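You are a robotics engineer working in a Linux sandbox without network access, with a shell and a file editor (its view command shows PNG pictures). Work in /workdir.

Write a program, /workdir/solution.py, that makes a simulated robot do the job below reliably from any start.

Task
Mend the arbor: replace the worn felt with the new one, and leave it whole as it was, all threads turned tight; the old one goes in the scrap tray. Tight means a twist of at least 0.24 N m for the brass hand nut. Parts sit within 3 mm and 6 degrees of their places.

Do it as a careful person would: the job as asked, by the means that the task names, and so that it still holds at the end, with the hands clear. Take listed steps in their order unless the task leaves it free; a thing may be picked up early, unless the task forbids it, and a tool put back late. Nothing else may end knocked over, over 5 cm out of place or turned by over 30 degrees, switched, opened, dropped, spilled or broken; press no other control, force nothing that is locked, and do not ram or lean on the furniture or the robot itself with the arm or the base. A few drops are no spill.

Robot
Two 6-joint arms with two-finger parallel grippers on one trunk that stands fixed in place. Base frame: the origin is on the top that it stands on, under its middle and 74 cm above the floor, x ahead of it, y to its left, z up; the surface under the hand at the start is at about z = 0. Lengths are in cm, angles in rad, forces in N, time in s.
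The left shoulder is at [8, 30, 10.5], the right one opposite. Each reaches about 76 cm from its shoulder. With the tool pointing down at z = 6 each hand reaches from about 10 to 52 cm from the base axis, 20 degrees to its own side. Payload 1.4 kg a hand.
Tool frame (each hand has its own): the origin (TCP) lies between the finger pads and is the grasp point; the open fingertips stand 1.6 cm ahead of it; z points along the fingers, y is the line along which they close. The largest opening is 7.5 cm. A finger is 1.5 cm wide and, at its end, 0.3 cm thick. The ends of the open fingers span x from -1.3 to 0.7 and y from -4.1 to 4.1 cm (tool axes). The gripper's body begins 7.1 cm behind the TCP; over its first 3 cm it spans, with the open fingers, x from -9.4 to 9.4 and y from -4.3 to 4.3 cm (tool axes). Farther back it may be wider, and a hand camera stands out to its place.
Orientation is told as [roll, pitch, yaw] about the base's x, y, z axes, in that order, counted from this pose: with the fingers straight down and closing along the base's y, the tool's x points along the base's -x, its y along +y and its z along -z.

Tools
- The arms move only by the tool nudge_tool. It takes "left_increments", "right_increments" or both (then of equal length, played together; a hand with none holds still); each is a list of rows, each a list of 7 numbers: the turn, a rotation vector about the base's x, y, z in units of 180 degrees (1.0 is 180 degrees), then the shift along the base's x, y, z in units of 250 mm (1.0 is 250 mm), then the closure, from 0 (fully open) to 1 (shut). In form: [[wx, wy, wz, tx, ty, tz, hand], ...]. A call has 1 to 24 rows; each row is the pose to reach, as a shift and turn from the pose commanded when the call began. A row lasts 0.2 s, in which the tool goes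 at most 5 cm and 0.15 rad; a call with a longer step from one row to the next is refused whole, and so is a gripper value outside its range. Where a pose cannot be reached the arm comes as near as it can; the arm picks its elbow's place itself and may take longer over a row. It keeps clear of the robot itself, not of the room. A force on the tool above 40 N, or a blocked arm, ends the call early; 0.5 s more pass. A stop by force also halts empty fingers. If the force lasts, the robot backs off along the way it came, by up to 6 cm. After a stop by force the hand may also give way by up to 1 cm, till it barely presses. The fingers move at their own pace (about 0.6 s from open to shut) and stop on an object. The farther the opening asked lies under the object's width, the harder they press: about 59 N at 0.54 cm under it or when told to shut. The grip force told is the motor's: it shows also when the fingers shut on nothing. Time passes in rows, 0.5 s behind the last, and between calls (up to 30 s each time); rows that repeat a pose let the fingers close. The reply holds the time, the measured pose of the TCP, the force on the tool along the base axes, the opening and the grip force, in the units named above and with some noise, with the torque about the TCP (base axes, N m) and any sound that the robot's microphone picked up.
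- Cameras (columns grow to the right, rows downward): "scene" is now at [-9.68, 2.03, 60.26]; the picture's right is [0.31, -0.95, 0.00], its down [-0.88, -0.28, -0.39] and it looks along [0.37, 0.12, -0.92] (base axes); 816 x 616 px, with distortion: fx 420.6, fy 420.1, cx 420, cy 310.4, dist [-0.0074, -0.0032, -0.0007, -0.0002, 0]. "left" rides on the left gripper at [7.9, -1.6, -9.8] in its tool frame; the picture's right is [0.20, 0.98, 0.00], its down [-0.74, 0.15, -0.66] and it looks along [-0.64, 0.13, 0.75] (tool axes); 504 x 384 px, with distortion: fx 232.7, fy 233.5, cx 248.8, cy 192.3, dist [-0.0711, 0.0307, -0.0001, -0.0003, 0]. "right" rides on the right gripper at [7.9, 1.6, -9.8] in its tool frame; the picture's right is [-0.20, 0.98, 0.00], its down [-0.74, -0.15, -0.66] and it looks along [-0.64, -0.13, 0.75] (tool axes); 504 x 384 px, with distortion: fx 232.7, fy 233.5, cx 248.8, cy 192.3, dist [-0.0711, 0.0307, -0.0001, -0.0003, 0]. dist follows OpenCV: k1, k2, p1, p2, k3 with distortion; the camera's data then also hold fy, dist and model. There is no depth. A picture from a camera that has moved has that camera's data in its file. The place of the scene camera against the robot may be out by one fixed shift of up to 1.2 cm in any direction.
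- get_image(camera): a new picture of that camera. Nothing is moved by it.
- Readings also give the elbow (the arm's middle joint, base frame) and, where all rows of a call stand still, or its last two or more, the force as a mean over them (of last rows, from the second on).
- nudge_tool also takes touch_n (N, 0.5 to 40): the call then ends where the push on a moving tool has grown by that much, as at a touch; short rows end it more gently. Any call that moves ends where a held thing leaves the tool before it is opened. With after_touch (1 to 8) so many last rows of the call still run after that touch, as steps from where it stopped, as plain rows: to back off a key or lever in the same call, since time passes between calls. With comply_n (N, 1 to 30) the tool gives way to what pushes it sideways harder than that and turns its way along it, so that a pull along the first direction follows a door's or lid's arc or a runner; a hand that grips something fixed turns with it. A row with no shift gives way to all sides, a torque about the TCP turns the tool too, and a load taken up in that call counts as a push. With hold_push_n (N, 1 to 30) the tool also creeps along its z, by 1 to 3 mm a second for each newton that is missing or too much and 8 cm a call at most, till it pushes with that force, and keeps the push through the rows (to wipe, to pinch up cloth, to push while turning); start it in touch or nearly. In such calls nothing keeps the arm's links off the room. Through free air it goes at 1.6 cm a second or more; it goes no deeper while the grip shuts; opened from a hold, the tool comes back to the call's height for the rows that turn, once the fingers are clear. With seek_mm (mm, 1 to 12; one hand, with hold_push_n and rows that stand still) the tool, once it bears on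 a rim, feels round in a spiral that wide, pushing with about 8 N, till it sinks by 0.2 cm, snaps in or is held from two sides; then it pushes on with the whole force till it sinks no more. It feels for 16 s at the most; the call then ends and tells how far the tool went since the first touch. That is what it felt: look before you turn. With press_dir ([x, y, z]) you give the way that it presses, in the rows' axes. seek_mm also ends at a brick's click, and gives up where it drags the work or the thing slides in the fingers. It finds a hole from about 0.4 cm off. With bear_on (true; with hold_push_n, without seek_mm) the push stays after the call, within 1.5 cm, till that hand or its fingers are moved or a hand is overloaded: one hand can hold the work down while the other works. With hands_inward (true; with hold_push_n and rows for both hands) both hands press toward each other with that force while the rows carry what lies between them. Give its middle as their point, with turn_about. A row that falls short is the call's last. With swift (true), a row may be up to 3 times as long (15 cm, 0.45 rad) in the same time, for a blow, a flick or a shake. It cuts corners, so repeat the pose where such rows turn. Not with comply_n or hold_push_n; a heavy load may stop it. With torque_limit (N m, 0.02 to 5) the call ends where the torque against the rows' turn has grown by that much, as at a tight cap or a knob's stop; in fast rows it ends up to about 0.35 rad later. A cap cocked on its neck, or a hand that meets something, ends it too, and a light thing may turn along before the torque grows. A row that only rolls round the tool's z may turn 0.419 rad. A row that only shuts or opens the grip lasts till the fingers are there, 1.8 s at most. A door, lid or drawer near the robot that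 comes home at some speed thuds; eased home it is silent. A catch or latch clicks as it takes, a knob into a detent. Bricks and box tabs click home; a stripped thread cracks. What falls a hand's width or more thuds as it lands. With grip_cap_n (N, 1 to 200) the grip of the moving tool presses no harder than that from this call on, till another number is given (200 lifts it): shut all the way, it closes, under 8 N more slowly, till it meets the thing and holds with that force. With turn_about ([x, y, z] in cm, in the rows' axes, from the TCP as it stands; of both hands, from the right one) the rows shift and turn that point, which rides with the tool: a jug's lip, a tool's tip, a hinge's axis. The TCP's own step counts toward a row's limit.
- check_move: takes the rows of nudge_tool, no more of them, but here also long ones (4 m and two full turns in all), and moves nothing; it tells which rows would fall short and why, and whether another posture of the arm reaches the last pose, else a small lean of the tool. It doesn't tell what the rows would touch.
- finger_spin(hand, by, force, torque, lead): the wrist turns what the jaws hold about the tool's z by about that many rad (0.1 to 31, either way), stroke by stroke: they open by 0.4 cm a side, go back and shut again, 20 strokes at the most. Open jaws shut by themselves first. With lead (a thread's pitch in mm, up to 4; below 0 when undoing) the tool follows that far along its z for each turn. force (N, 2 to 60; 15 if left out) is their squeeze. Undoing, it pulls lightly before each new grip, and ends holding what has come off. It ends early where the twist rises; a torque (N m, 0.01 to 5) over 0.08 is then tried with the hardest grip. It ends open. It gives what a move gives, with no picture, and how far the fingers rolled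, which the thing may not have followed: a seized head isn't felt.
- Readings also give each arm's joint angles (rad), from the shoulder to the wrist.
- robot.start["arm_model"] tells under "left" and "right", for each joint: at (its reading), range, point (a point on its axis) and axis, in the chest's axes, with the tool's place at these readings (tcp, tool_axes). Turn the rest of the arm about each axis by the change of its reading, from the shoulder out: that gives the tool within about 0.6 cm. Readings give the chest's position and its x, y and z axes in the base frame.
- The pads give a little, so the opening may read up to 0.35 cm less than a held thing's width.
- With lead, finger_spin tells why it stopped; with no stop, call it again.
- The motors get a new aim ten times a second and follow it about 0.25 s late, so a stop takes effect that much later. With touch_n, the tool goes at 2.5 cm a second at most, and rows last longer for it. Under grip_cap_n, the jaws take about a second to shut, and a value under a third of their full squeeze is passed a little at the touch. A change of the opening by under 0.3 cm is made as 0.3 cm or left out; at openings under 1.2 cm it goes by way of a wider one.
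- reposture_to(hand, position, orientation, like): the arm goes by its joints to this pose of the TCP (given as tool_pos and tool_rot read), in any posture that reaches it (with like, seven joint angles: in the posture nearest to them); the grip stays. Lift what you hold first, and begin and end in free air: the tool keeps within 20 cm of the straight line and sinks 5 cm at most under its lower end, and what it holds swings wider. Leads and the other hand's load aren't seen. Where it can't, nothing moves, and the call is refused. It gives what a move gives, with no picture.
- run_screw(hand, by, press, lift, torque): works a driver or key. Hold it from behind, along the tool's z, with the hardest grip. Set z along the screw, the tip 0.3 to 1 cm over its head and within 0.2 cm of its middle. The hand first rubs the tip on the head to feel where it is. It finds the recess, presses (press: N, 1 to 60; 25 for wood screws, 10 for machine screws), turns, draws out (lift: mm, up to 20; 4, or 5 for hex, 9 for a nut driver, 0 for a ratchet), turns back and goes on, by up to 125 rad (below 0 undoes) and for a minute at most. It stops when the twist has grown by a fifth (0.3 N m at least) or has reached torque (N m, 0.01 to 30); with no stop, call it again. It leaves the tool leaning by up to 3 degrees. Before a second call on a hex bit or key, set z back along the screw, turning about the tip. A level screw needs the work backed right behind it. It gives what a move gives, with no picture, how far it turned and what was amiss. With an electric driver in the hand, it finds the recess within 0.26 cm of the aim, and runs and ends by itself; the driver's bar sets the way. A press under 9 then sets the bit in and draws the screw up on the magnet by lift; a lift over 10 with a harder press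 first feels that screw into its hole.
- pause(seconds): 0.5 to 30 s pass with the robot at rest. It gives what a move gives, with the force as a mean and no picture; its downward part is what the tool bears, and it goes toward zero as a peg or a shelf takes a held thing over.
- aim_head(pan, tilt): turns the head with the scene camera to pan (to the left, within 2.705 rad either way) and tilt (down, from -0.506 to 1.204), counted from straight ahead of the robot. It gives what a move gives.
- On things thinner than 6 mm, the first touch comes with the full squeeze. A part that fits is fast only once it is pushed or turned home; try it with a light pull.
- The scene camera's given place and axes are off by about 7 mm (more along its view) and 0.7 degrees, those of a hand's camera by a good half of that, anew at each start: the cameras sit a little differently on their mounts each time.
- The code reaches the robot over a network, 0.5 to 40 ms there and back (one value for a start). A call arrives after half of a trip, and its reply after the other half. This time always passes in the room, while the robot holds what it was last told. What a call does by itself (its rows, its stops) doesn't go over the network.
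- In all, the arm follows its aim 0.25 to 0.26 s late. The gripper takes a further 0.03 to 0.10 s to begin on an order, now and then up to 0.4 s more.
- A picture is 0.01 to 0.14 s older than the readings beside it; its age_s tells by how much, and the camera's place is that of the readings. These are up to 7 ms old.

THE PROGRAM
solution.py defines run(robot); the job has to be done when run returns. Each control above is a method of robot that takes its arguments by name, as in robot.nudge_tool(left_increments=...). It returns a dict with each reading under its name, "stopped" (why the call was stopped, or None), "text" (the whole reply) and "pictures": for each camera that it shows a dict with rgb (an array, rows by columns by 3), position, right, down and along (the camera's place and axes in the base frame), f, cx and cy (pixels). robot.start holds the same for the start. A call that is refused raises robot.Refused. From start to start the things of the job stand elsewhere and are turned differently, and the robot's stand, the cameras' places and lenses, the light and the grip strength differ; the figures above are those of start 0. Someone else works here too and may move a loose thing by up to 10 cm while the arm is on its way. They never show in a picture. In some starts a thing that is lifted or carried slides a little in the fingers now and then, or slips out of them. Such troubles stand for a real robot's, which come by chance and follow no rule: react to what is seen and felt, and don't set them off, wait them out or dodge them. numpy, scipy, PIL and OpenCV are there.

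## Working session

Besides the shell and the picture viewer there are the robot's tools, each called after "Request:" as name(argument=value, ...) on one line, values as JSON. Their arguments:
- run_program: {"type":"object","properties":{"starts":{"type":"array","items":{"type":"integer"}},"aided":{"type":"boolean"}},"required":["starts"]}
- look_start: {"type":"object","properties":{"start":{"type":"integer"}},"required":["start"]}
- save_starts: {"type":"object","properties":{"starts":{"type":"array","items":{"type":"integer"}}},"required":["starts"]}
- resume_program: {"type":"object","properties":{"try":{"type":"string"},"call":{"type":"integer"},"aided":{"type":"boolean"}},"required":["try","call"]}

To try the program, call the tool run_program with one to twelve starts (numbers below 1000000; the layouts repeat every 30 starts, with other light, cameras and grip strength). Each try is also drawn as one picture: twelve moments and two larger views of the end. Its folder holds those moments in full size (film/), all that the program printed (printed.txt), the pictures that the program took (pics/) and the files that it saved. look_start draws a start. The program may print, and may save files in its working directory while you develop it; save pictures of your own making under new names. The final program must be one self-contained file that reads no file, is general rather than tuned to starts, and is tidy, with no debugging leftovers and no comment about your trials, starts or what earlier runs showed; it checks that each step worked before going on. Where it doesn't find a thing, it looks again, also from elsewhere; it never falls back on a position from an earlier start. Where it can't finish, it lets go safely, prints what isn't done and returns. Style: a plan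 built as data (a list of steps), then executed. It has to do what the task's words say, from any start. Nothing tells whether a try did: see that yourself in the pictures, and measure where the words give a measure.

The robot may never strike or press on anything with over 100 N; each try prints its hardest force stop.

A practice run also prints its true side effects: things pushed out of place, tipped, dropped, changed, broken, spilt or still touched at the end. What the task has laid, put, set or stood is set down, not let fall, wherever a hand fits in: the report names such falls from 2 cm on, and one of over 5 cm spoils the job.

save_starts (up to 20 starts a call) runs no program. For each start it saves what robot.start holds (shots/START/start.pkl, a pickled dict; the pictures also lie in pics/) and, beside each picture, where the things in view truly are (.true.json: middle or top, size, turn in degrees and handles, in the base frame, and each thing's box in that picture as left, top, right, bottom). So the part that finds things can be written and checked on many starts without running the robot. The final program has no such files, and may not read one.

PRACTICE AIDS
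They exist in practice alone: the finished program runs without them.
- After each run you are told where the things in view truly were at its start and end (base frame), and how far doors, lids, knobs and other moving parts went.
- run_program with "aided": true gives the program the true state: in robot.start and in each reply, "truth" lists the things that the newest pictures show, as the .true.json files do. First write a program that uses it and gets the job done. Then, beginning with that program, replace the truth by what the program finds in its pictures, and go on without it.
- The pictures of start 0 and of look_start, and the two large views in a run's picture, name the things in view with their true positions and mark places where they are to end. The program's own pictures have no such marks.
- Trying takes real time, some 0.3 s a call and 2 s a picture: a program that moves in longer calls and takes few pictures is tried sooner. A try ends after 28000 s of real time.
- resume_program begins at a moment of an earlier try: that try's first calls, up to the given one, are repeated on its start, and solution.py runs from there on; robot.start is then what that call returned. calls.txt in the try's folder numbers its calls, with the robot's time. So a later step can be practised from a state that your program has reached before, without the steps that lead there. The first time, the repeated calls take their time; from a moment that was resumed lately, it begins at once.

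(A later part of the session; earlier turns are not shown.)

View /workdir/v/a.png

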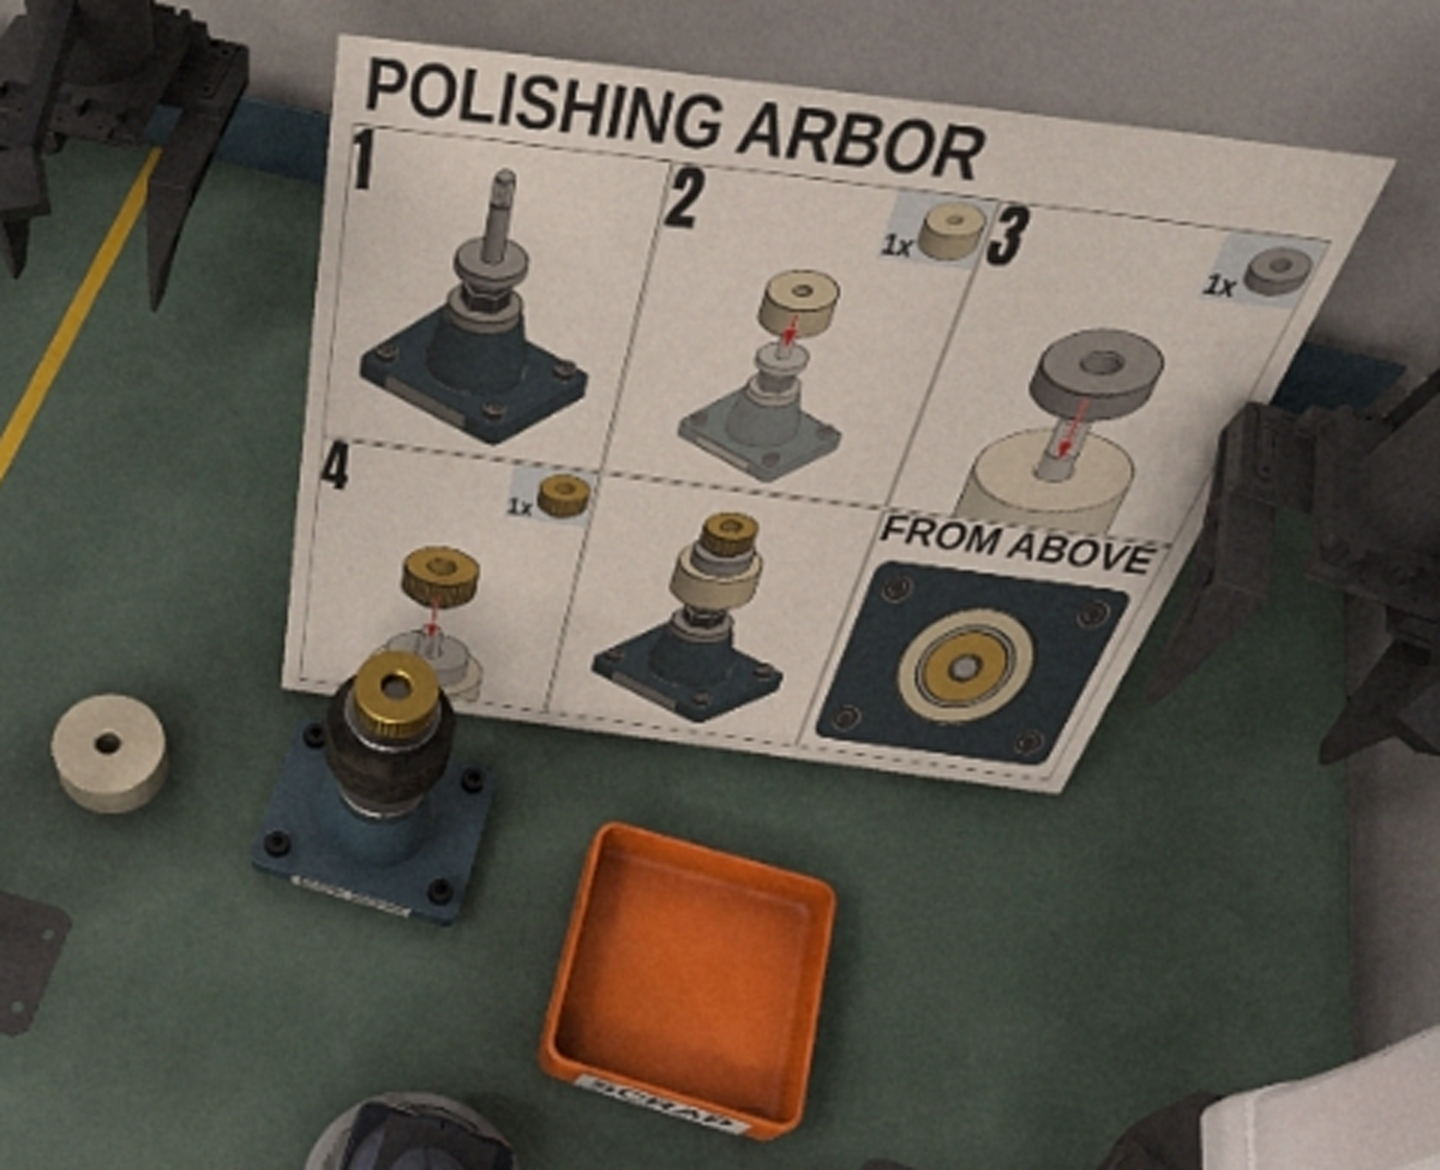

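View /workdir/v/m0.png

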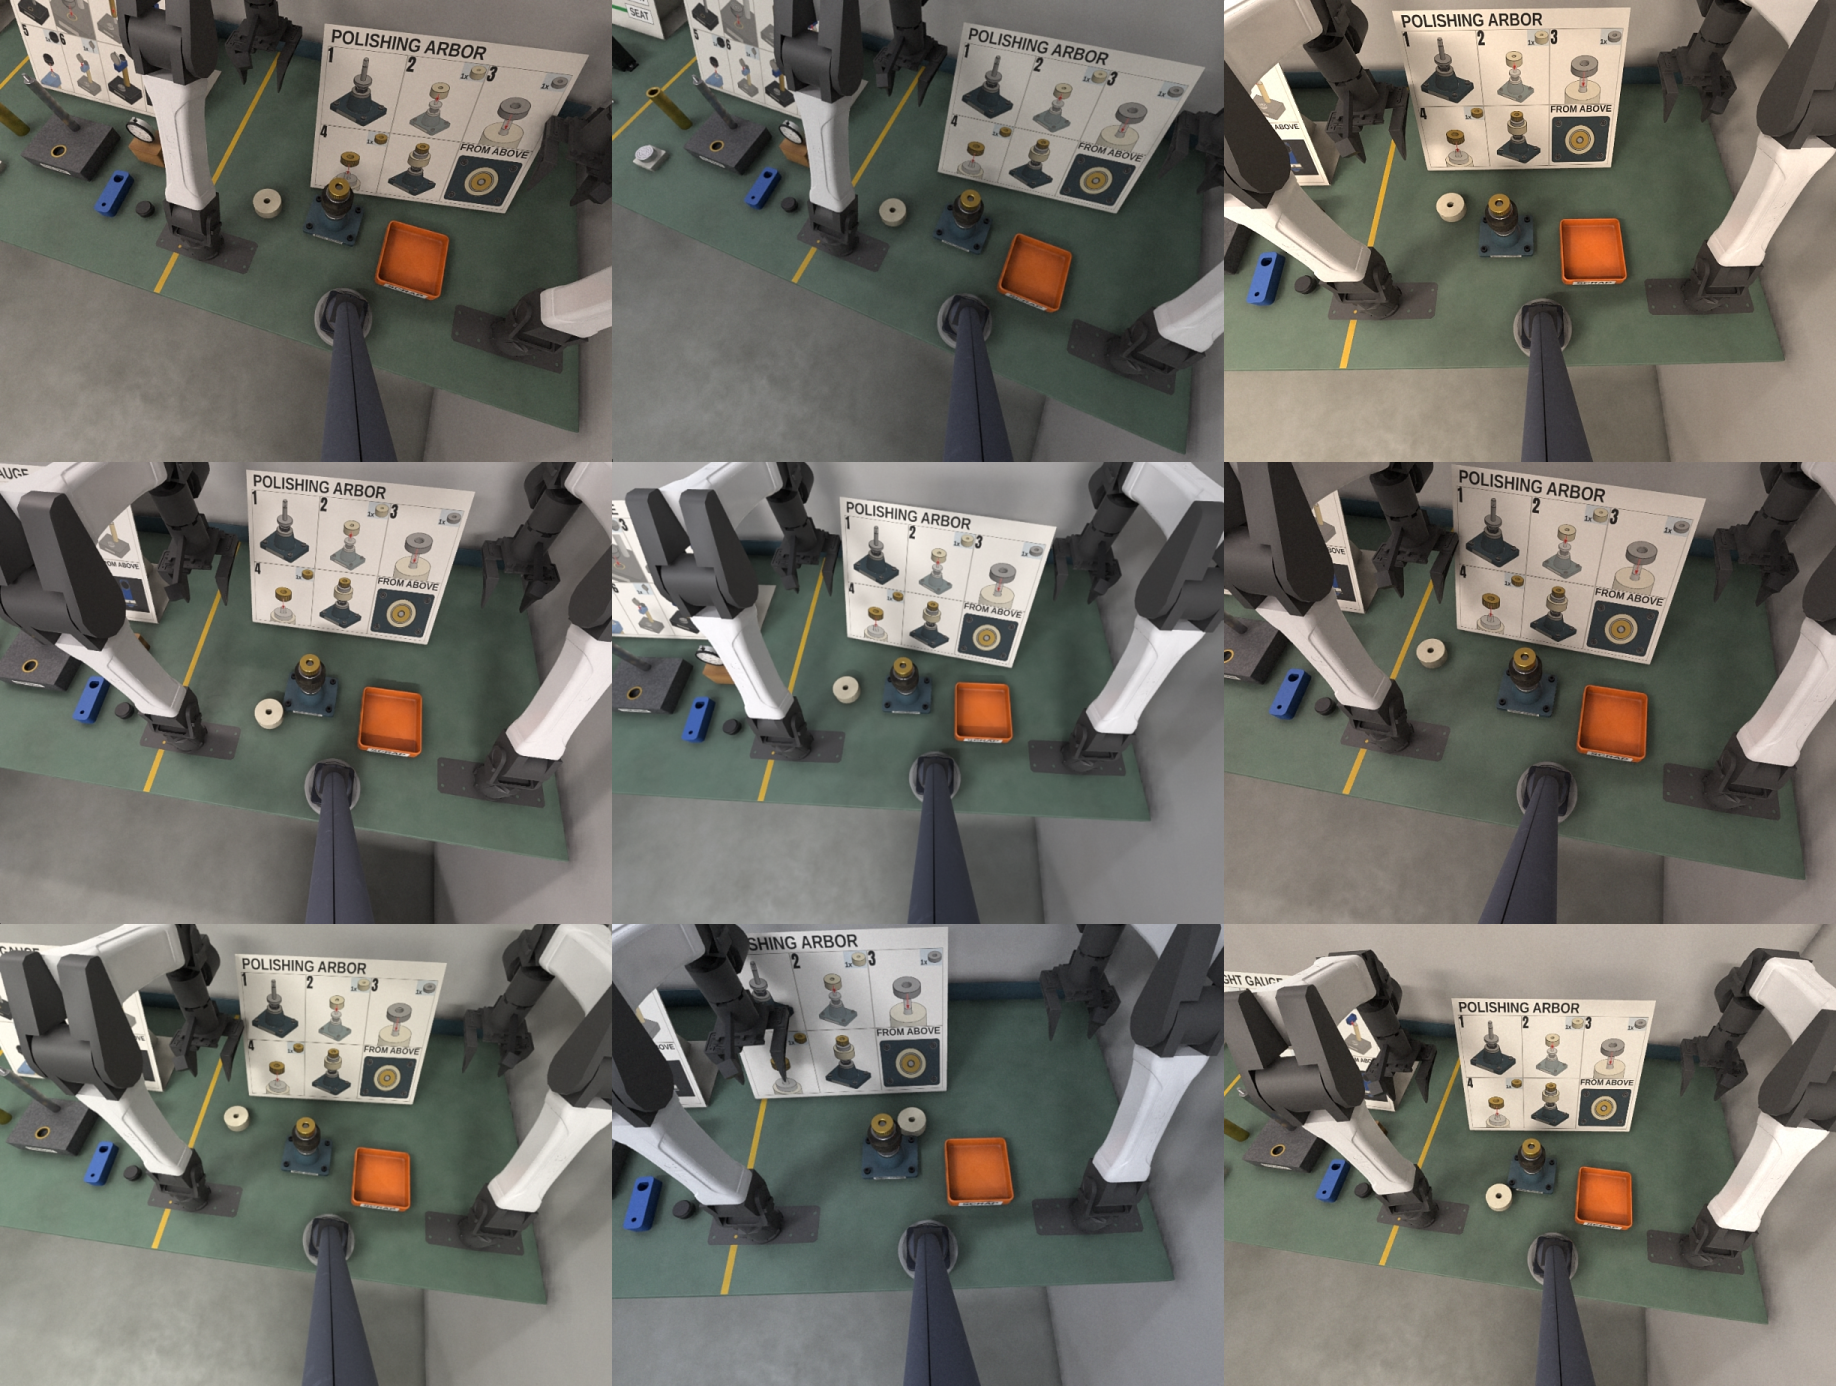

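```bash
cd /workdir; python3 -c "
import json,pickle
for s in range(40):
    t=json.load(open(f'shots/{s}/pics/000_scene.true.json'))['things']
    d=pickle.load(open(f'shots/{s}/start.pkl','rb'))
    g=lambda n:[(x['centre'][:2],x['yaw']) for x in t if x['name']==n and x['centre'][1]<55]
    print(s,'L',[round(v) for v in d['left_tool_pos']],'R',[round(v) for v in d['right_tool_pos']],'new',g('new felt')[0][0] if g('new felt') else None,'nut',g('brass hand nut')[0][0],'tray',g('scrap tray')[0][0],'leaf',g('leaflet'), d['pictures']['scene']['f'])
"
```

```text
0 L [40, 30, 12] R [31, -30, 12] new [18.1, 21.3] nut [19.0, 7.0] tray [15.0, -10.0] leaf [([38.0, -5.1], -81.0)] 420.6
1 L [40, 30, 12] R [40, -30, 12] new [16.3, 22.6] nut [19.0, 7.0] tray [15.0, -10.0] leaf [([43.0, -1.9], -83.0)] 406.4
2 L [31, 30, 13] R [40, -30, 12] new [25.6, 18.8] nut [19.0, 7.0] tray [15.0, -10.0] leaf [([45.6, 4.5], -90.0)] 423.1
3 L [30, 30, 15] R [40, -30, 12] new [13.0, 14.7] nut [19.0, 7.0] tray [15.0, -10.0] leaf [([45.7, 3.1], -90.0)] 407.6
4 L [40, 30, 12] R [40, -30, 12] new [19.2, 21.1] nut [19.0, 7.0] tray [15.0, -10.0] leaf [([40.4, 1.3], -100.0)] 386.3
5 L [31, 30, 12] R [40, -30, 12] new [24.2, 28.2] nut [19.0, 7.0] tray [15.0, -10.0] leaf [([40.3, 3.7], -93.0)] 444.6
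6 L [31, 30, 12] R [40, -30, 12] new [26.2, 25.4] nut [19.0, 7.0] tray [15.0, -10.0] leaf [([45.1, 4.1], -86.0)] 381.9
7 L [31, 30, 12] R [40, -30, 12] new [26.5, 2.5] nut [19.0, 7.0] tray [15.0, -10.0] leaf [([44.1, 16.0], -89.0)] 446.6
8 L [29, 38, 12] R [40, -30, 12] new [11.8, 13.5] nut [19.0, 7.0] tray [15.0, -10.0] leaf [([41.5, 5.6], -82.0)] 363.7
9 L [31, 30, 13] R [40, -30, 12] new [23.9, 21.9] nut [19.0, 7.0] tray [15.0, -10.0] leaf [([42.4, 17.3], -83.0)] 336.4
10 L [40, 30, 11] R [40, -30, 12] new [22.2, 28.3] nut [19.0, 7.0] tray [15.0, -10.0] leaf [([38.7, 0.5], -89.0)] 338.2
11 L [31, 30, 12] R [40, -30, 12] new [18.7, 18.3] nut [19.0, 7.0] tray [15.0, -10.0] leaf [([45.0, 14.6], -82.0)] 397.9
12 L [31, 30, 13] R [40, -30, 12] new [26.2, -0.5] nut [19.0, 7.0] tray [15.0, -10.0] leaf [([45.6, 6.7], -94.0)] 410.3
13 L [31, 30, 13] R [40, -30, 12] new [10.9, 8.8] nut [19.0, 7.0] tray [15.0, -10.0] leaf [([40.4, 2.6], -96.0)] 395.6
14 L [40, 30, 13] R [40, -30, 12] new [9.5, 15.0] nut [19.0, 7.0] tray [15.0, -10.0] leaf [([37.5, 4.6], -78.0)] 428.8
15 L [31, 30, 12] R [40, -30, 12] new [24.6, 24.1] nut [19.0, 7.0] tray [15.0, -10.0] leaf [([45.0, 10.8], -98.0)] 362.8
16 L [30, 30, 14] R [40, -30, 13] new [20.2, 22.0] nut [19.0, 7.0] tray [15.0, -10.0] leaf [([45.4, 15.7], -72.0)] 405.5
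17 L [40, 30, 12] R [40, -30, 13] new [22.9, 29.7] nut [19.0, 7.0] tray [15.0, -10.0] leaf [([37.7, -2.5], -80.0)] 357.3
18 L [31, 30, 15] R [40, -30, 12] new [17.6, 19.5] nut [19.0, 7.0] tray [15.0, -10.0] leaf [([43.7, 18.0], -76.0)] 417.1
19 L [40, 30, 11] R [40, -30, 12] new [2.6, 10.6] nut [19.0, 7.0] tray [15.0, -10.0] leaf [([34.1, -0.9], -88.0)] 433.2
20 L [31, 30, 13] R [40, -30, 12] new [9.9, 10.1] nut [19.0, 7.0] tray [15.0, -10.0] leaf [([42.3, 9.7], -86.0)] 423.3
21 L [40, 30, 11] R [40, -30, 12] new [8.8, 10.5] nut [19.0, 7.0] tray [15.0, -10.0] leaf [([39.0, 3.4], -82.0)] 355.6
22 L [31, 30, 13] R [40, -30, 12] new [1.0, 15.0] nut [19.0, 7.0] tray [15.0, -10.0] leaf [([45.2, 15.1], -94.0)] 372.2
23 L [40, 30, 15] R [40, -30, 12] new [19.3, 20.7] nut [19.0, 7.0] tray [15.0, -10.0] leaf [([45.1, 16.5], -110.0)] 443.2
24 L [40, 30, 12] R [40, -30, 12] new [28.4, 18.0] nut [19.0, 7.0] tray [15.0, -10.0] leaf [([44.2, -1.3], -90.0)] 403.0
25 L [40, 30, 10] R [31, -30, 13] new [16.8, 24.5] nut [19.0, 7.0] tray [15.0, -10.0] leaf [([35.6, -0.9], -96.0)] 349.7
26 L [31, 30, 13] R [40, -30, 12] new [18.9, 23.4] nut [19.0, 7.0] tray [15.0, -10.0] leaf [([38.4, 3.8], -99.0)] 402.4
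27 L [31, 30, 12] R [40, -30, 12] new [10.1, 12.6] nut [19.0, 7.0] tray [15.0, -10.0] leaf [([45.2, 5.1], -89.0)] 394.9
28 L [40, 30, 12] R [40, -30, 12] new [16.2, 18.3] nut [19.0, 7.0] tray [15.0, -10.0] leaf [([38.0, 2.7], -89.0)] 403.2
29 L [31, 30, 11] R [40, -30, 12] new [10.0, 12.0] nut [19.0, 7.0] tray [15.0, -10.0] leaf [([41.5, 10.4], -94.0)] 412.9
30 L [40, 30, 12] R [31, -30, 13] new [18.1, 21.3] nut [19.0, 7.0] tray [15.0, -10.0] leaf [([38.0, -5.1], -81.0)] 344.1
31 L [40, 30, 12] R [40, -30, 12] new [16.3, 22.6] nut [19.0, 7.0] tray [15.0, -10.0] leaf [([43.0, -1.9], -83.0)] 410.2
32 L [31, 30, 13] R [40, -30, 12] new [25.6, 18.8] nut [19.0, 7.0] tray [15.0, -10.0] leaf [([45.6, 4.5], -90.0)] 429.5
33 L [30, 30, 14] R [40, -30, 12] new [13.0, 14.7] nut [19.0, 7.0] tray [15.0, -10.0] leaf [([45.7, 3.1], -90.0)] 381.5
34 L [40, 30, 12] R [40, -30, 12] new [19.2, 21.1] nut [19.0, 7.0] tray [15.0, -10.0] leaf [([40.4, 1.3], -100.0)] 382.1
35 L [31, 30, 12] R [40, -30, 12] new [24.2, 28.2] nut [19.0, 7.0] tray [15.0, -10.0] leaf [([40.3, 3.7], -93.0)] 412.7
36 L [31, 30, 12] R [40, -30, 12] new [26.2, 25.4] nut [19.0, 7.0] tray [15.0, -10.0] leaf [([45.1, 4.1], -86.0)] 432.2
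37 L [31, 30, 12] R [40, -30, 12] new [26.5, 2.5] nut [19.0, 7.0] tray [15.0, -10.0] leaf [([44.1, 16.0], -89.0)] 415.0
38 L [29, 38, 12] R [40, -30, 12] new [11.8, 13.5] nut [19.0, 7.0] tray [15.0, -10.0] leaf [([41.5, 5.6], -82.0)] 363.1
39 L [31, 30, 13] R [40, -30, 12] new [23.9, 21.9] nut [19.0, 7.0] tray [15.0, -10.0] leaf [([42.4, 17.3], -83.0)] 349.1
```

View /workdir/v/m1.png

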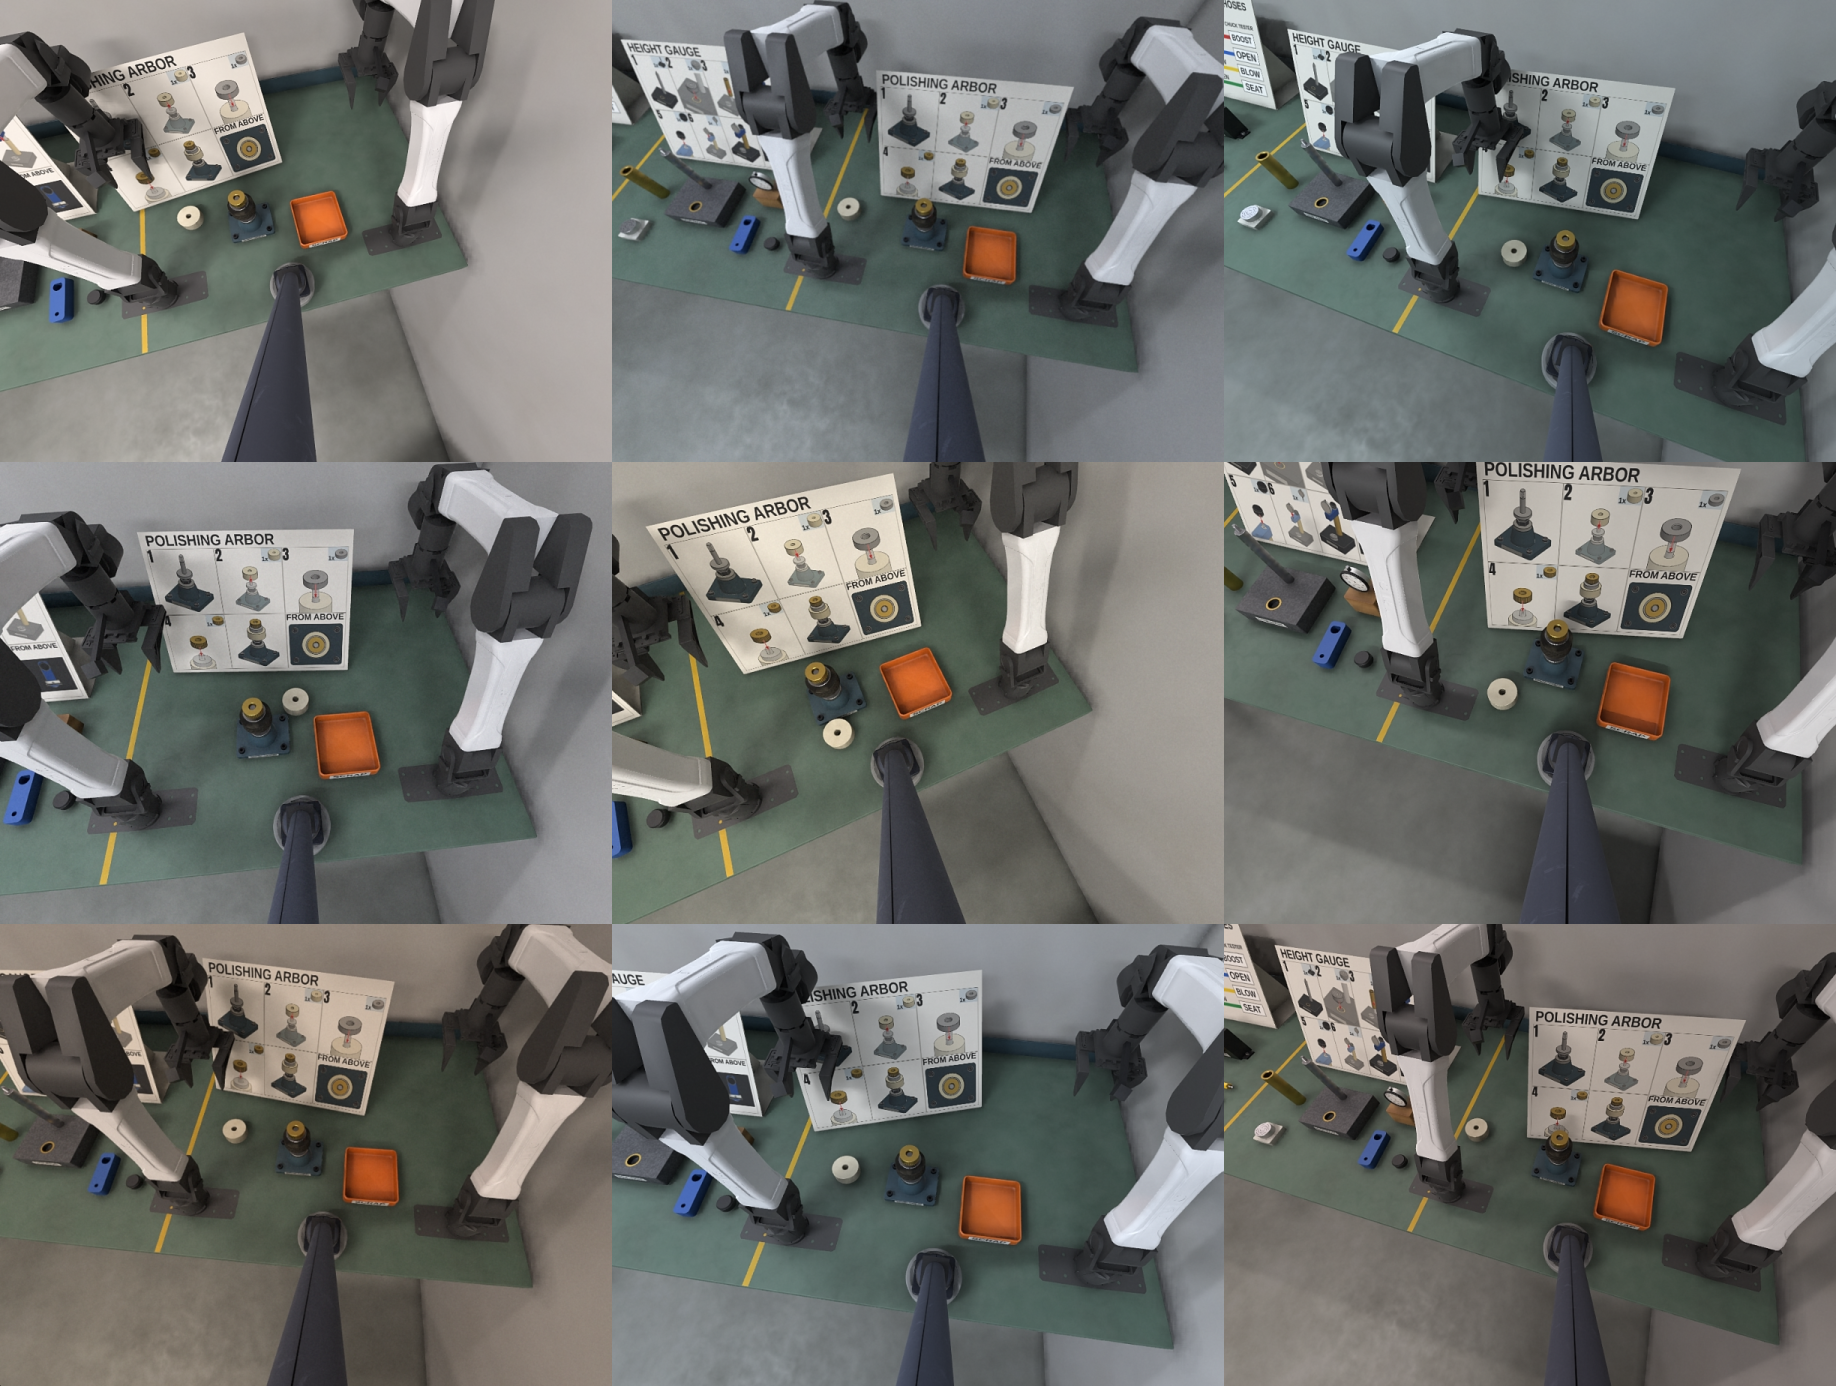

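```bash
mkdir -p /workdir/dev; cd /workdir; cat > dev/base.py <<'EOF'
import pickle, time, os
import numpy as np, cv2
from scipy.spatial.transform import Rotation as Rot
np.set_printoptions(precision=2, suppress=True, linewidth=160)
R0 = np.diag([-1., 1., -1.])
def rpy2R(r): return Rot.from_euler('xyz', r).as_matrix() @ R0
def R2rpy(R): return Rot.from_matrix(R @ R0).as_euler('xyz')
def rv(R): return Rot.from_matrix(R).as_rotvec()
def Rv(v): return Rot.from_rotvec(v).as_matrix()
def down(yaw): return rpy2R([0, 0, yaw])
LOG = []
def keep(tag, r):
    LOG.append((tag, r)); return r
def dump():
    pickle.dump(LOG, open('log.pkl', 'wb'))
class Arm:
    def __init__(s, robot, side, r=None):
        s.robot, s.side = robot, side
        s.r = r or robot.start
        s.cp, s.cR = s.p, s.R
        s.g = 0.
    @property
    def p(s): return np.array(s.r[s.side + '_tool_pos'])
    @property
    def R(s): return rpy2R(s.r[s.side + '_tool_rot'])
    def show(s, tag=''):
        r = s.r; h = s.side
        print(tag, 't', r['t'], 'p', s.p, 'dp', s.p - s.cp, 'rot', np.degrees(r[h + '_tool_rot']), 'dR', np.degrees(rv(s.R @ s.cR.T)), 'F', r[h + '_force'], 'M', r[h + '_moment'], 'gap', r[h + '_finger_gap'], r[h + '_gripper_force'], 'stop', r['stopped'])
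    def go(s, p=None, R=None, g=None, step=3., astep=.14, hold=0, tag='', **kw):
        p = s.cp if p is None else np.array(p, float); R = s.cR if R is None else R
        if g is not None: s.g = g
        d = p - s.cp; w = rv(R @ s.cR.T)
        n = max(1, int(np.ceil(max(np.linalg.norm(d) / step, np.linalg.norm(w) / astep))))
        if n + hold > 24:
            s.go(s.cp + d / 2, Rv(w / 2) @ s.cR, step=step, astep=astep, tag=tag + '/2', **kw)
            return s.go(p, R, step=step, astep=astep, hold=hold, tag=tag, **kw)
        rows = [[*(w * k / n / np.pi), *(d * k / n / 25), s.g] for k in list(range(1, n + 1)) + [n] * hold]
        s.r = keep(tag, s.robot.nudge_tool(**{s.side + '_increments': [[float(x) for x in r] for r in rows]}, **kw))
        s.cp, s.cR = p, R
        s.show(tag)
        return s.r
    def pic(s, tag, cam=None):
        s.r = keep(tag, s.robot.get_image(camera=cam or s.side)); return s.r
EOF
cat > dev/e1.py <<'EOF'
def run(robot):
    print(os.getcwd(), os.listdir('.'))
    keep('start', robot.start)
    L = Arm(robot, 'left')
    t=time.time()
    r = L.go(L.p + [-6, 0, 8], tag='up')
    print(r['text']); print(r.keys(), r['pictures'].keys(), time.time()-t)
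    L.go([19, 7, 22], down(-1.05), tag='over')
    t=time.time();r = L.pic('over'); print(r['text'],time.time()-t)
    for g in (.25,.5,.75,1,0):
        L.go(g=g, hold=3, tag='grip'); L.pic('g%.2f'%g)
    for yaw in (-.5, 0, .5, -1.05, -1.6, -2.2):
        L.go([19, 7, 18], down(yaw), tag='yaw'); L.pic('yaw%.1f' % yaw)
    L.go([19, 7, 18], down(-1.05), tag='yaw')
    L.pic('scene','scene')
    L.go([16, 7, 18], down(0), tag='front'); L.go([11, 7, 16], down(0), tag='front'); L.pic('front')
    L.go([9, 7, 8], down(0), tag='front'); L.pic('front2')
    L.pic('scene','scene')
    dump()
EOF
cat dev/base.py dev/e1.py > solution.py
```

```text
(no output)
```

Request:
run_program(starts=[2], aided=true)

```text
start 2: the program ran to its end; ended at 28 s after 33 calls; force stops 0; side effects: none; picture: runs/003_start2/film.png
truly, at the start (base frame, cm): new felt middle [25.6, 18.8, 1.3], turned -44.0 degrees; steel flange middle [19.0, 7.0, 11.5], turned -90.0 degrees; brass hand nut middle [19.0, 7.0, 12.9], turned -90.0 degrees; worn felt middle [19.0, 7.0, 9.7], turned -90.0 degrees; tray top [15.0, -10.0, 0.4], turned -90.0 degrees; gauge holder middle [23.0, 50.0, 2.4], turned -90.0 degrees; black clamp knob middle [9.0, 45.0, 1.1], turned 90.0 degrees; leaflet middle [45.6, 4.5, 13.3], turned -90.0 degrees; blue gauge arm middle [10.4, 53.0, 1.2], turned -86.0 degrees; scrap tray middle [15.0, -10.0, 1.5], turned -90.0 degrees; leaflet middle [41.9, 68.0, 13.3], turned -90.0 degrees; granite gauge stand middle [18.0, 68.0, 9.1], turned -90.0 degrees
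truly, at the end (base frame, cm): new felt middle [25.6, 18.8, 1.3], turned -44.0 degrees; steel flange middle [19.0, 7.0, 11.5], turned -90.0 degrees; brass hand nut middle [19.0, 7.0, 12.9], turned -90.0 degrees; worn felt middle [19.0, 7.0, 9.7], turned -90.0 degrees; tray top [15.0, -10.0, 0.4], turned -90.0 degrees; black clamp knob middle [9.0, 45.0, 1.1], turned 90.0 degrees; scrap tray middle [15.0, -10.0, 1.5], turned -90.0 degrees; gauge holder middle [23.0, 50.0, 2.4], turned -90.0 degrees; dial gauge middle [23.0, 50.0, 6.2], turned -90.0 degrees; blue gauge arm middle [10.4, 53.0, 1.2], turned -86.0 degrees; leaflet middle [45.6, 4.5, 13.3], turned -90.0 degrees
.3  12.34 -4.12] rot [ -0.52  -0.17 -27.5 ] dR [-0.5   0.24 32.66] F [0.7, -0.6, 0.3] M [0.01, 0.02, -0.01] gap 5.62 0.1 stop None
grip t 5.7 p [24.34 19.4  17.84] dp [ 5.34 12.4  -4.16] rot [ -0.29  -0.23 -27.5 ] dR [-0.37  0.03 32.66] F [-1.1, 0.6, -0.4] M [0.01, -0.01, 0.0] gap 3.78 0.0 stop None
grip t 7.3 p [24.34 19.4  17.84] dp [ 5.34 12.4  -4.16] rot [ -0.29  -0.23 -27.5 ] dR [-0.37  0.03 32.66] F [-0.3, -0.4, -0.3] M [0.01, 0.01, -0.03] gap 1.91 0.0 stop None
grip t 8.9 p [24.34 19.41 17.84] dp [ 5.34 12.41 -4.16] rot [ -0.29  -0.23 -27.5 ] dR [-0.37  0.03 32.66] F [0.5, -0.6, 0.0] M [0.0, 0.01, -0.02] gap 0.0 45.5 stop None
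grip t 10.8 p [24.34 19.41 17.84] dp [ 5.34 12.41 -4.16] rot [ -0.29  -0.23 -27.5 ] dR [-0.37  0.03 32.66] F [0.1, -0.2, 0.7] M [-0.02, -0.01, 0.02] gap 7.49 0.1 stop None
yaw t 12.2 p [24.28 19.23 13.92] dp [ 5.28 12.23 -4.08] rot [0.   0.11 3.72] dR [ 0.03  0.11 32.37] F [6.1, -0.8, 3.3] M [-0.04, 0.11, -0.08] gap 7.49 0.1 stop None
yaw t 13.6 p [24.39 19.19 13.85] dp [ 5.39 12.19 -4.15] rot [-0.06  0.   32.31] dR [-0.06 -0.02 32.31] F [1.9, 0.2, -0.3] M [-0.03, -0.03, -0.11] gap 7.49 0.1 stop None
yaw t 15.0 p [24.36 19.16 13.96] dp [ 5.36 12.16 -4.04] rot [-0.52 -0.06 61.02] dR [-0.33 -0.41 32.37] F [0.9, -1.1, 1.4] M [-0.03, 0.02, -0.03] gap 7.49 0.0 stop None
yaw t 18.0 p [24.32 19.35 13.9 ] dp [ 5.32 12.35 -4.1 ] rot [ -0.34   0.11 -26.99] dR [-0.17  0.32 33.17] F [-0.3, 0.6, -0.4] M [0.01, 0.0, 0.05] gap 7.49 0.0 stop None
yaw t 19.4 p [24.41 19.19 13.9 ] dp [ 5.41 12.19 -4.1 ] rot [ -0.29  -0.06 -59.01] dR [-0.13  0.27 32.66] F [2.7, -0.4, 0.6] M [0.0, -0.03, 0.07] gap 7.49 0.1 stop None
yaw t 21.0 p [24.35 19.21 13.87] dp [ 5.35 12.21 -4.13] rot [ -0.29  -0.29 -93.39] dR [-0.18  0.37 32.66] F [3.0, -1.5, 2.6] M [0.02, 0.0, 0.05] gap 7.49 0.0 stop None
yaw t 23.4 p [24.21 19.33 13.85] dp [ 5.21 12.33 -4.15] rot [ -0.11   0.17 -28.02] dR [ 0.04  0.21 32.14] F [3.2, -2.1, 1.4] M [-0.02, 0.1, -0.08] gap 7.49 0.0 stop None
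front t 25.7 p [21.34 19.14 13.97] dp [ 5.34 12.14 -4.03] rot [-0.52 -0.17 32.31] dR [-0.45 -0.31 32.31] F [3.6, -2.6, 2.4] M [0.05, -0.01, -0.06] gap 7.49 0.1 stop None
front t 26.7 p [16.25 19.31 12.04] dp [ 5.25 12.31 -3.96] rot [-0.29  0.06 32.6 ] dR [-0.3  -0.03 32.6 ] F [1.7, -0.1, 1.2] M [-0.01, 0.06, -0.06] gap 7.49 0.1 stop None
front t 27.9 p [14.3  19.19  4.04] dp [ 5.3  12.19 -3.96] rot [-0.57  0.11 32.72] dR [-0.59 -0.05 32.72] F [-0.6, 0.1, 3.6] M [0.05, 0.09, 0.06] gap 7.49 0.1 stop None
```

```bash
cd /workdir; ls runs/003_start2 runs/003_start2/*/ | head -80; head -c 5000 runs/003_start2/printed.txt; head -8 runs/003_start2/calls.txt | cut -c1-300
```

```text
runs/003_start2:
calls.txt
film
film.png
log.pkl
pics
printed.txt
solution.py

runs/003_start2/film/:
00_0s.png
01_6s.png
02_6s.png
03_11s.png
04_18s.png
05_18s.png
06_23s.png
07_23s.png
08_23s.png
09_28s.png
10_28s.png
11_28s.png

runs/003_start2/pics/:
000_left.json
000_left.png
000_right.json
000_right.png
000_scene.json
000_scene.png
003_left.json
003_left.png
005_left.json
005_left.png
008_left.json
008_left.png
010_left.json
010_left.png
012_left.json
012_left.png
015_left.json
015_left.png
017_left.json
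017_left.png
019_left.json
019_left.png
021_left.json
021_left.png
024_left.json
024_left.png
026_left.json
026_left.png
028_left.json
028_left.png
031_scene.json
031_scene.png
034_left.json
034_left.png
036_left.json
036_left.png
037_scene.json
037_scene.png
/workdir/runs/003_start2 ['.link', 'solution.py', 'printed.txt', 'pics']
up t 1.2 p [26.88 29.76 17.47] dp [ 2.29  0.06 -3.29] rot [-0.29  1.09  0.  ] dR [ 0.    0.17 -0.  ] F [0.9, -0.5, -1.6] M [0.0, -0.05, 0.01] gap 7.49 0.0 stop None
t: 1.2
left_tool_pos: [26.88, 29.76, 17.47]
left_tool_rot: [-0.005, 0.019, 0.0]
left_force: [0.9, -0.5, -1.6]
left_moment: [0.0, -0.05, 0.01]
left_finger_gap: 7.49
left_gripper_force: 0.0
left_joint angles: [0.005, -0.04, 0.0, 1.67, 1.531, 1.566, 0.007]
left_elbow: [7.0, 30.0, 36.91]
left hand out of reach, approached as far as the arm can: row 3 (row 3: joint 4 at its end (1 is at the shoulder); short by 1.4 cm and 0.0 rad)
right_tool_pos: [39.75, -29.7, 12.49]
right_tool_rot: [0.004, 0.03, 0.002]
right_force: [-0.1, 0.1, -0.2]
right_moment: [-0.02, -0.02, 0.01]
right_finger_gap: 7.49
right_gripper_force: 0.0
right_joint angles: [0.007, 0.461, 0.0, 1.264, 1.449, 1.567, 0.005]
right_elbow: [19.7, -29.92, 34.21]
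left joints allow a turn about the tool's z of: [1.047, -1.047]
chest position: [0.01, 0.0, 10.51]
chest axes: [[1.0, 0.0, 0.0], [0.0, 1.0, 0.0], [0.0, 0.0, 1.0]]
head pan, tilt: [-0.019, 1.136]
dict_keys(['stopped', 'text', 't', 'left_tool_pos', 'left_tool_rot', 'left_force', 'left_moment', 'left_finger_gap', 'left_gripper_force', 'left_joint angles', 'left_elbow', 'left hand out of reach, approached as far as the arm can', 'right_tool_pos', 'right_tool_rot', 'right_force', 'right_moment', 'right_finger_gap', 'right_gripper_force', 'right_joint angles', 'right_elbow', "left joints allow a turn about the tool's z of", 'chest position', 'chest axes', 'head pan, tilt', 'truth', 'pictures']) dict_keys([]) 0.49353575706481934
over t 2.5 p [24.29 19.31 17.88] dp [ 5.29 12.31 -4.12] rot [ -0.52  -0.23 -27.62] dR [-0.54  0.19 32.54] F [-4.0, 2.6, -3.6] M [-0.03, -0.01, -0.04] gap 7.49 0.0 stop None
taken 0.564704179763794
grip t 4.1 p [24.3  19.34 17.88] dp [ 5.3  12.34 -4.12] rot [ -0.52  -0.17 -27.5 ] dR [-0.5   0.24 32.66] F [0.7, -0.6, 0.3] M [0.01, 0.02, -0.01] gap 5.62 0.1 stop None
grip t 5.7 p [24.34 19.4  17.84] dp [ 5.34 12.4  -4.16] rot [ -0.29  -0.23 -27.5 ] dR [-0.37  0.03 32.66] F [-1.1, 0.6, -0.4] M [0.01, -0.01, 0.0] gap 3.78 0.0 stop None
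grip t 7.3 p [24.34 19.4  17.84] dp [ 5.34 12.4  -4.16] rot [ -0.29  -0.23 -27.5 ] dR [-0.37  0.03 32.66] F [-0.3, -0.4, -0.3] M [0.01, 0.01, -0.03] gap 1.91 0.0 stop None
grip t 8.9 p [24.34 19.41 17.84] dp [ 5.34 12.41 -4.16] rot [ -0.29  -0.23 -27.5 ] dR [-0.37  0.03 32.66] F [0.5, -0.6, 0.0] M [0.0, 0.01, -0.02] gap 0.0 45.5 stop None
grip t 10.8 p [24.34 19.41 17.84] dp [ 5.34 12.41 -4.16] rot [ -0.29  -0.23 -27.5 ] dR [-0.37  0.03 32.66] F [0.1, -0.2, 0.7] M [-0.02, -0.01, 0.02] gap 7.49 0.1 stop None
yaw t 12.2 p [24.28 19.23 13.92] dp [ 5.28 12.23 -4.08] rot [0.   0.11 3.72] dR [ 0.03  0.11 32.37] F [6.1, -0.8, 3.3] M [-0.04, 0.11, -0.08] gap 7.49 0.1 stop None
yaw t 13.6 p [24.39 19.19 13.85] dp [ 5.39 12.19 -4.15] rot [-0.06  0.   32.31] dR [-0.06 -0.02 32.31] F [1.9, 0.2, -0.3] M [-0.03, -0.03, -0.11] gap 7.49 0.1 stop None
yaw t 15.0 p [24.36 19.16 13.96] dp [ 5.36 12.16 -4.04] rot [-0.52 -0.06 61.02] dR [-0.33 -0.41 32.37] F [0.9, -1.1, 1.4] M [-0.03, 0.02, -0.03] gap 7.49 0.0 stop None
yaw t 18.0 p [24.32 19.35 13.9 ] dp [ 5.32 12.35 -4.1 ] rot [ -0.34   0.11 -26.99] dR [-0.17  0.32 33.17] F [-0.3, 0.6, -0.4] M [0.01, 0.0, 0.05] gap 7.49 0.0 stop None
yaw t 19.4 p [24.41 19.19 13.9 ] dp [ 5.41 12.19 -4.1 ] rot [ -0.29  -0.06 -59.01] dR [-0.13  0.27 32.66] F [2.7, -0.4, 0.6] M [0.0, -0.03, 0.07] gap 7.49 0.1 stop None
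yaw t 21.0 p [24.35 19.21 13.87] dp [ 5.35 12.21 -4.13] rot [ -0.29  -0.29 -93.39] dR [-0.18  0.37 32.66] F [3.0, -1.5, 2.6] M [0.02, 0.0, 0.05] gap 7.49 0.0 stop None
yaw t 23.4 p [24.21 19.33 13.85] dp [ 5.21 12.33 -4.15] rot [ -0.11   0.17 -28.02] dR [ 0.04  0.21 32.14] F [3.2, -2.1, 1.4] M [-0.02, 0.1, -0.08] gap 7.49 0.0 stop None
front t 25.7 p [21.34 19.14 13.97] dp [ 5.34 12.14 -4.03] rot [-0.52 -0.17 32.31] dR [-0.45 -0.31 32.31] F [3.6, -2.6, 2.4] M [0.05, -0.01, -0.06] gap 7.49 0.1 stop None
front t 26.7 p [16.25 19.31 12.04] dp [ 5.25 12.31 -3.96] rot [-0.29  0.06 32.6 ] dR [-0.3  -0.03 32.6 ] F [1.7, -0.1, 1.2] M [-0.01, 0.06, -0.06] gap 7.49 0.1 stop None
front t 27.9 p [14.3  19.19  4.04] dp [ 5.3  12.19 -3.96] rot [-0.57  0.11 32.72] dR [-0.59 -0.05 32.72] F [-0.6, 0.1, 3.6] M [0.05, 0.09, 0.06] gap 7.49 0.1 stop None
1 1.2 s nudge_tool
2 2.5 s nudge_tool
3 2.5 s get_image
4 4.1 s nudge_tool
5 4.1 s get_image
6 5.7 s nudge_tool
7 5.7 s get_image
8 7.3 s nudge_tool
```

View /workdir/runs/003_start2/film.png

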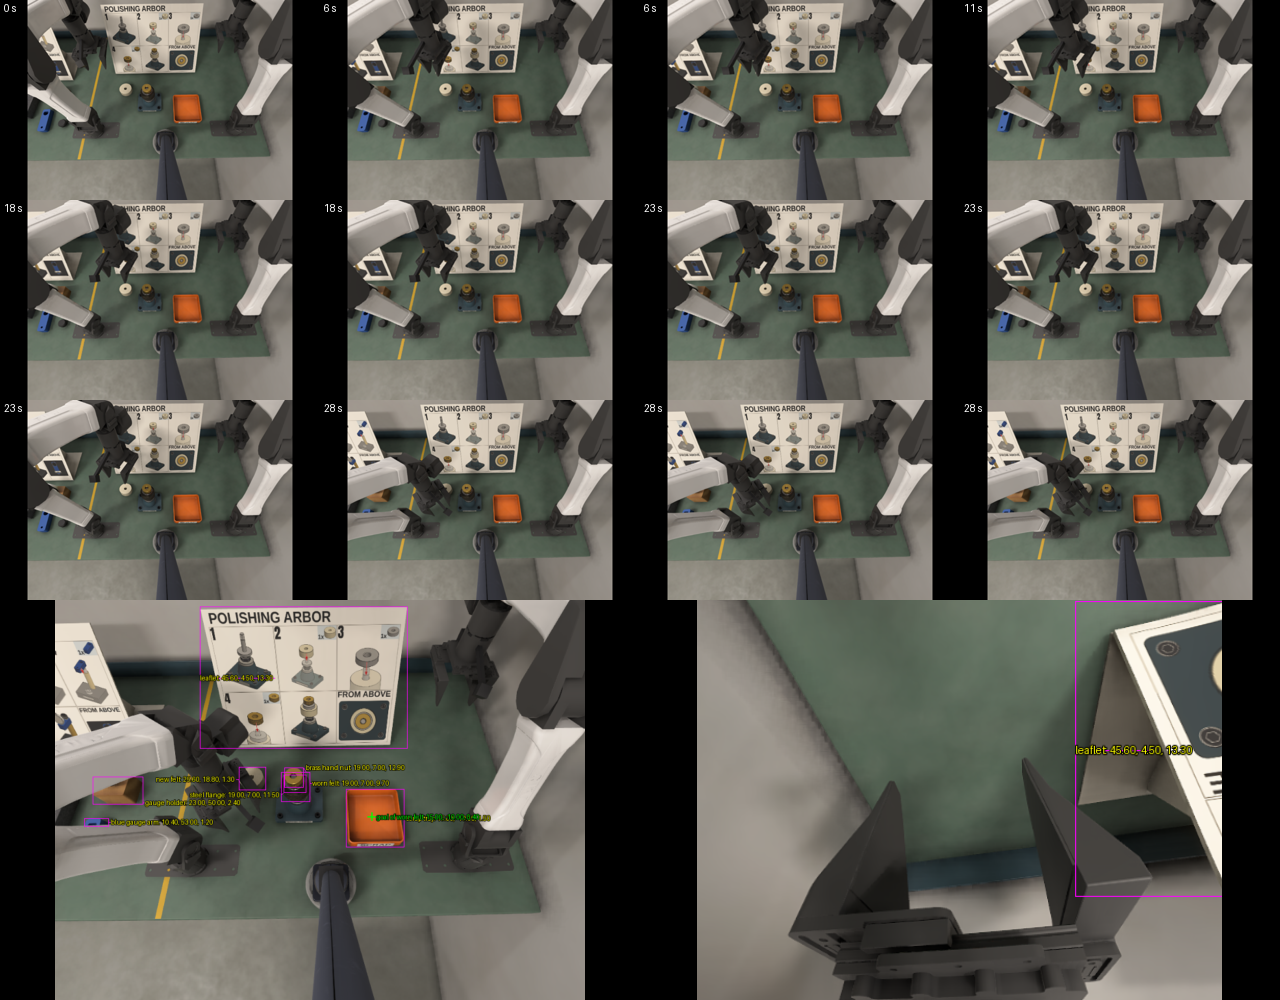

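```bash
cd /workdir; grep -h "out of reach" -r runs/003_start2/printed.txt; python3 - <<'EOF'
import pickle
L=pickle.load(open('runs/003_start2/log.pkl','rb'))
for t,r in L[1:4]:
    print(t,[l for l in r['text'].split('\n') if 'reach' in l or 'allow' in l], r.keys() if t=='over' else '')
EOF
cat > dev/kin.py <<'EOF'
class Kin:
    def __init__(s, start, side):
        m = start['arm_model'][side]
        s.idx = [i for i, a in enumerate(m['axis']) if np.linalg.norm(a) > .5]
        C = np.array(start['chest axes']).T; c = np.array(start['chest position'])
        s.at = np.array(m['at'])[s.idx]
        s.lo, s.hi = np.array(m['range'])[s.idx].T
        s.pt = np.array(m['point'])[s.idx] @ C.T + c
        s.ax = np.array(m['axis'])[s.idx] @ C.T
        s.ax /= np.linalg.norm(s.ax, axis=1)[:, None]
        s.tcp = C @ m['tcp'] + c
        u, _, vt = np.linalg.svd(C @ np.array(m['tool_axes']).T); s.Rt = u @ vt
    def fk(s, q):
        R = np.eye(3); t = np.zeros(3); pts = []; axs = []
        Rs = Rot.from_rotvec(s.ax * (q - s.at)[:, None]).as_matrix()
        for i in range(6):
            pts.append(R @ s.pt[i] + t); axs.append(R @ s.ax[i])
            t = t + R @ (s.pt[i] - Rs[i] @ s.pt[i]); R = R @ Rs[i]
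        return R @ s.tcp + t, R @ s.Rt, np.array(pts), np.array(axs)
    def ik(s, p, R, q):
        q = np.array(q, float)
        for _ in range(60):
            pp, RR, pts, axs = s.fk(q)
            e = np.r_[p - pp, 20 * rv(R @ RR.T)]
            if np.abs(e).max() < .005: break
            J = np.vstack([np.cross(axs, pp - pts).T, 20 * axs.T])
            dq = J.T @ np.linalg.solve(J @ J.T + .3 * np.eye(6), e)
            q = q + dq * min(1, .4 / np.abs(dq).max())
        return q, np.abs(e).max(), np.minimum(q - s.lo, s.hi - q)
EOF
python3 - <<'EOF'
exec(open('dev/base.py').read()); exec(open('dev/kin.py').read())
L=pickle.load(open('runs/003_start2/log.pkl','rb'))
st=L[0][1]
K=Kin(st,'left')
for t,r in L[1::4]:
    q=np.array(r['left_joint angles'])[K.idx]; p,R,_,_=K.fk(q)
    print(t,p-r['left_tool_pos'],np.degrees(rv(R@rpy2R(r['left_tool_rot']).T)))
for side in('left','right'):
  K=Kin(st,side)
  for xy in ([19,7],[15,-10],[16.3,22.6],[1,15],[26,-.5]):
    print(side,xy)
    base=np.arctan2(xy[1]-K.pt[0][1],xy[0]-K.pt[0][0])
    for dy in (-110,-90,-60,-30,0,30,60,90,110):
        q=K.at.copy(); q[0]=base*K.ax[0][2]; ok=[]
        for z in np.arange(0,30,.25):
            q,e,m=K.ik(np.array([*xy,z]),down(base+np.radians(dy)),q)
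            if e<.02 and m.min()>0: ok.append(z)
        print('  ',round(np.degrees(base)+dy),(ok[0],ok[-1]) if ok else None,end='')
    print()
EOF
```

```text
left hand out of reach, approached as far as the arm can: row 3 (row 3: joint 4 at its end (1 is at the shoulder); short by 1.4 cm and 0.0 rad)
dict_keys(['stopped', 'text', 't', 'left_tool_pos', 'left_tool_rot', 'left_force', 'left_moment', 'left_finger_gap', 'left_gripper_force', 'left_joint angles', 'left_elbow', 'left hand out of reach, approached as far as the arm can', 'right_tool_pos', 'right_tool_rot', 'right_force', 'right_moment', 'right_finger_gap', 'right_gripper_force', 'right_joint angles', 'right_elbow', "left joints allow a turn about the tool's z of", 'chest position', 'chest axes', 'head pan, tilt', 'truth', 'pictures']) dict_keys([]) 0.49353575706481934
up ['left hand out of reach, approached as far as the arm can: row 3 (row 3: joint 4 at its end (1 is at the shoulder); short by 1.4 cm and 0.0 rad)', "left joints allow a turn about the tool's z of: [1.047, -1.047]"] 
over ['left hand out of reach, approached as far as the arm can: row 4 (row 4: joint 4 at its end (1 is at the shoulder); short by 1.0 cm and 0.052 rad)', "left joints allow a turn about the tool's z of: [1.222, -1.047]"] dict_keys(['stopped', 'text', 't', 'left_tool_pos', 'left_tool_rot', 'left_force', 'left_moment', 'left_finger_gap', 'left_gripper_force', 'left_joint angles', 'left_elbow', 'left hand out of reach, approached as far as the arm can', 'right_tool_pos', 'right_tool_rot', 'right_force', 'right_moment', 'right_finger_gap', 'right_gripper_force', 'right_joint angles', 'right_elbow', "left joints allow a turn about the tool's z of", 'chest position', 'chest axes', 'head pan, tilt', 'truth', 'pictures'])
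over [] dict_keys(['stopped', 'text', 'taken', 'truth', 'pictures'])
up [0.02 0.02 0.03] [0.02 0.02 0.12]Traceback (most recent call last):
  File "<stdin>", line 6, in <module>
KeyError: 'left_joint angles'
```

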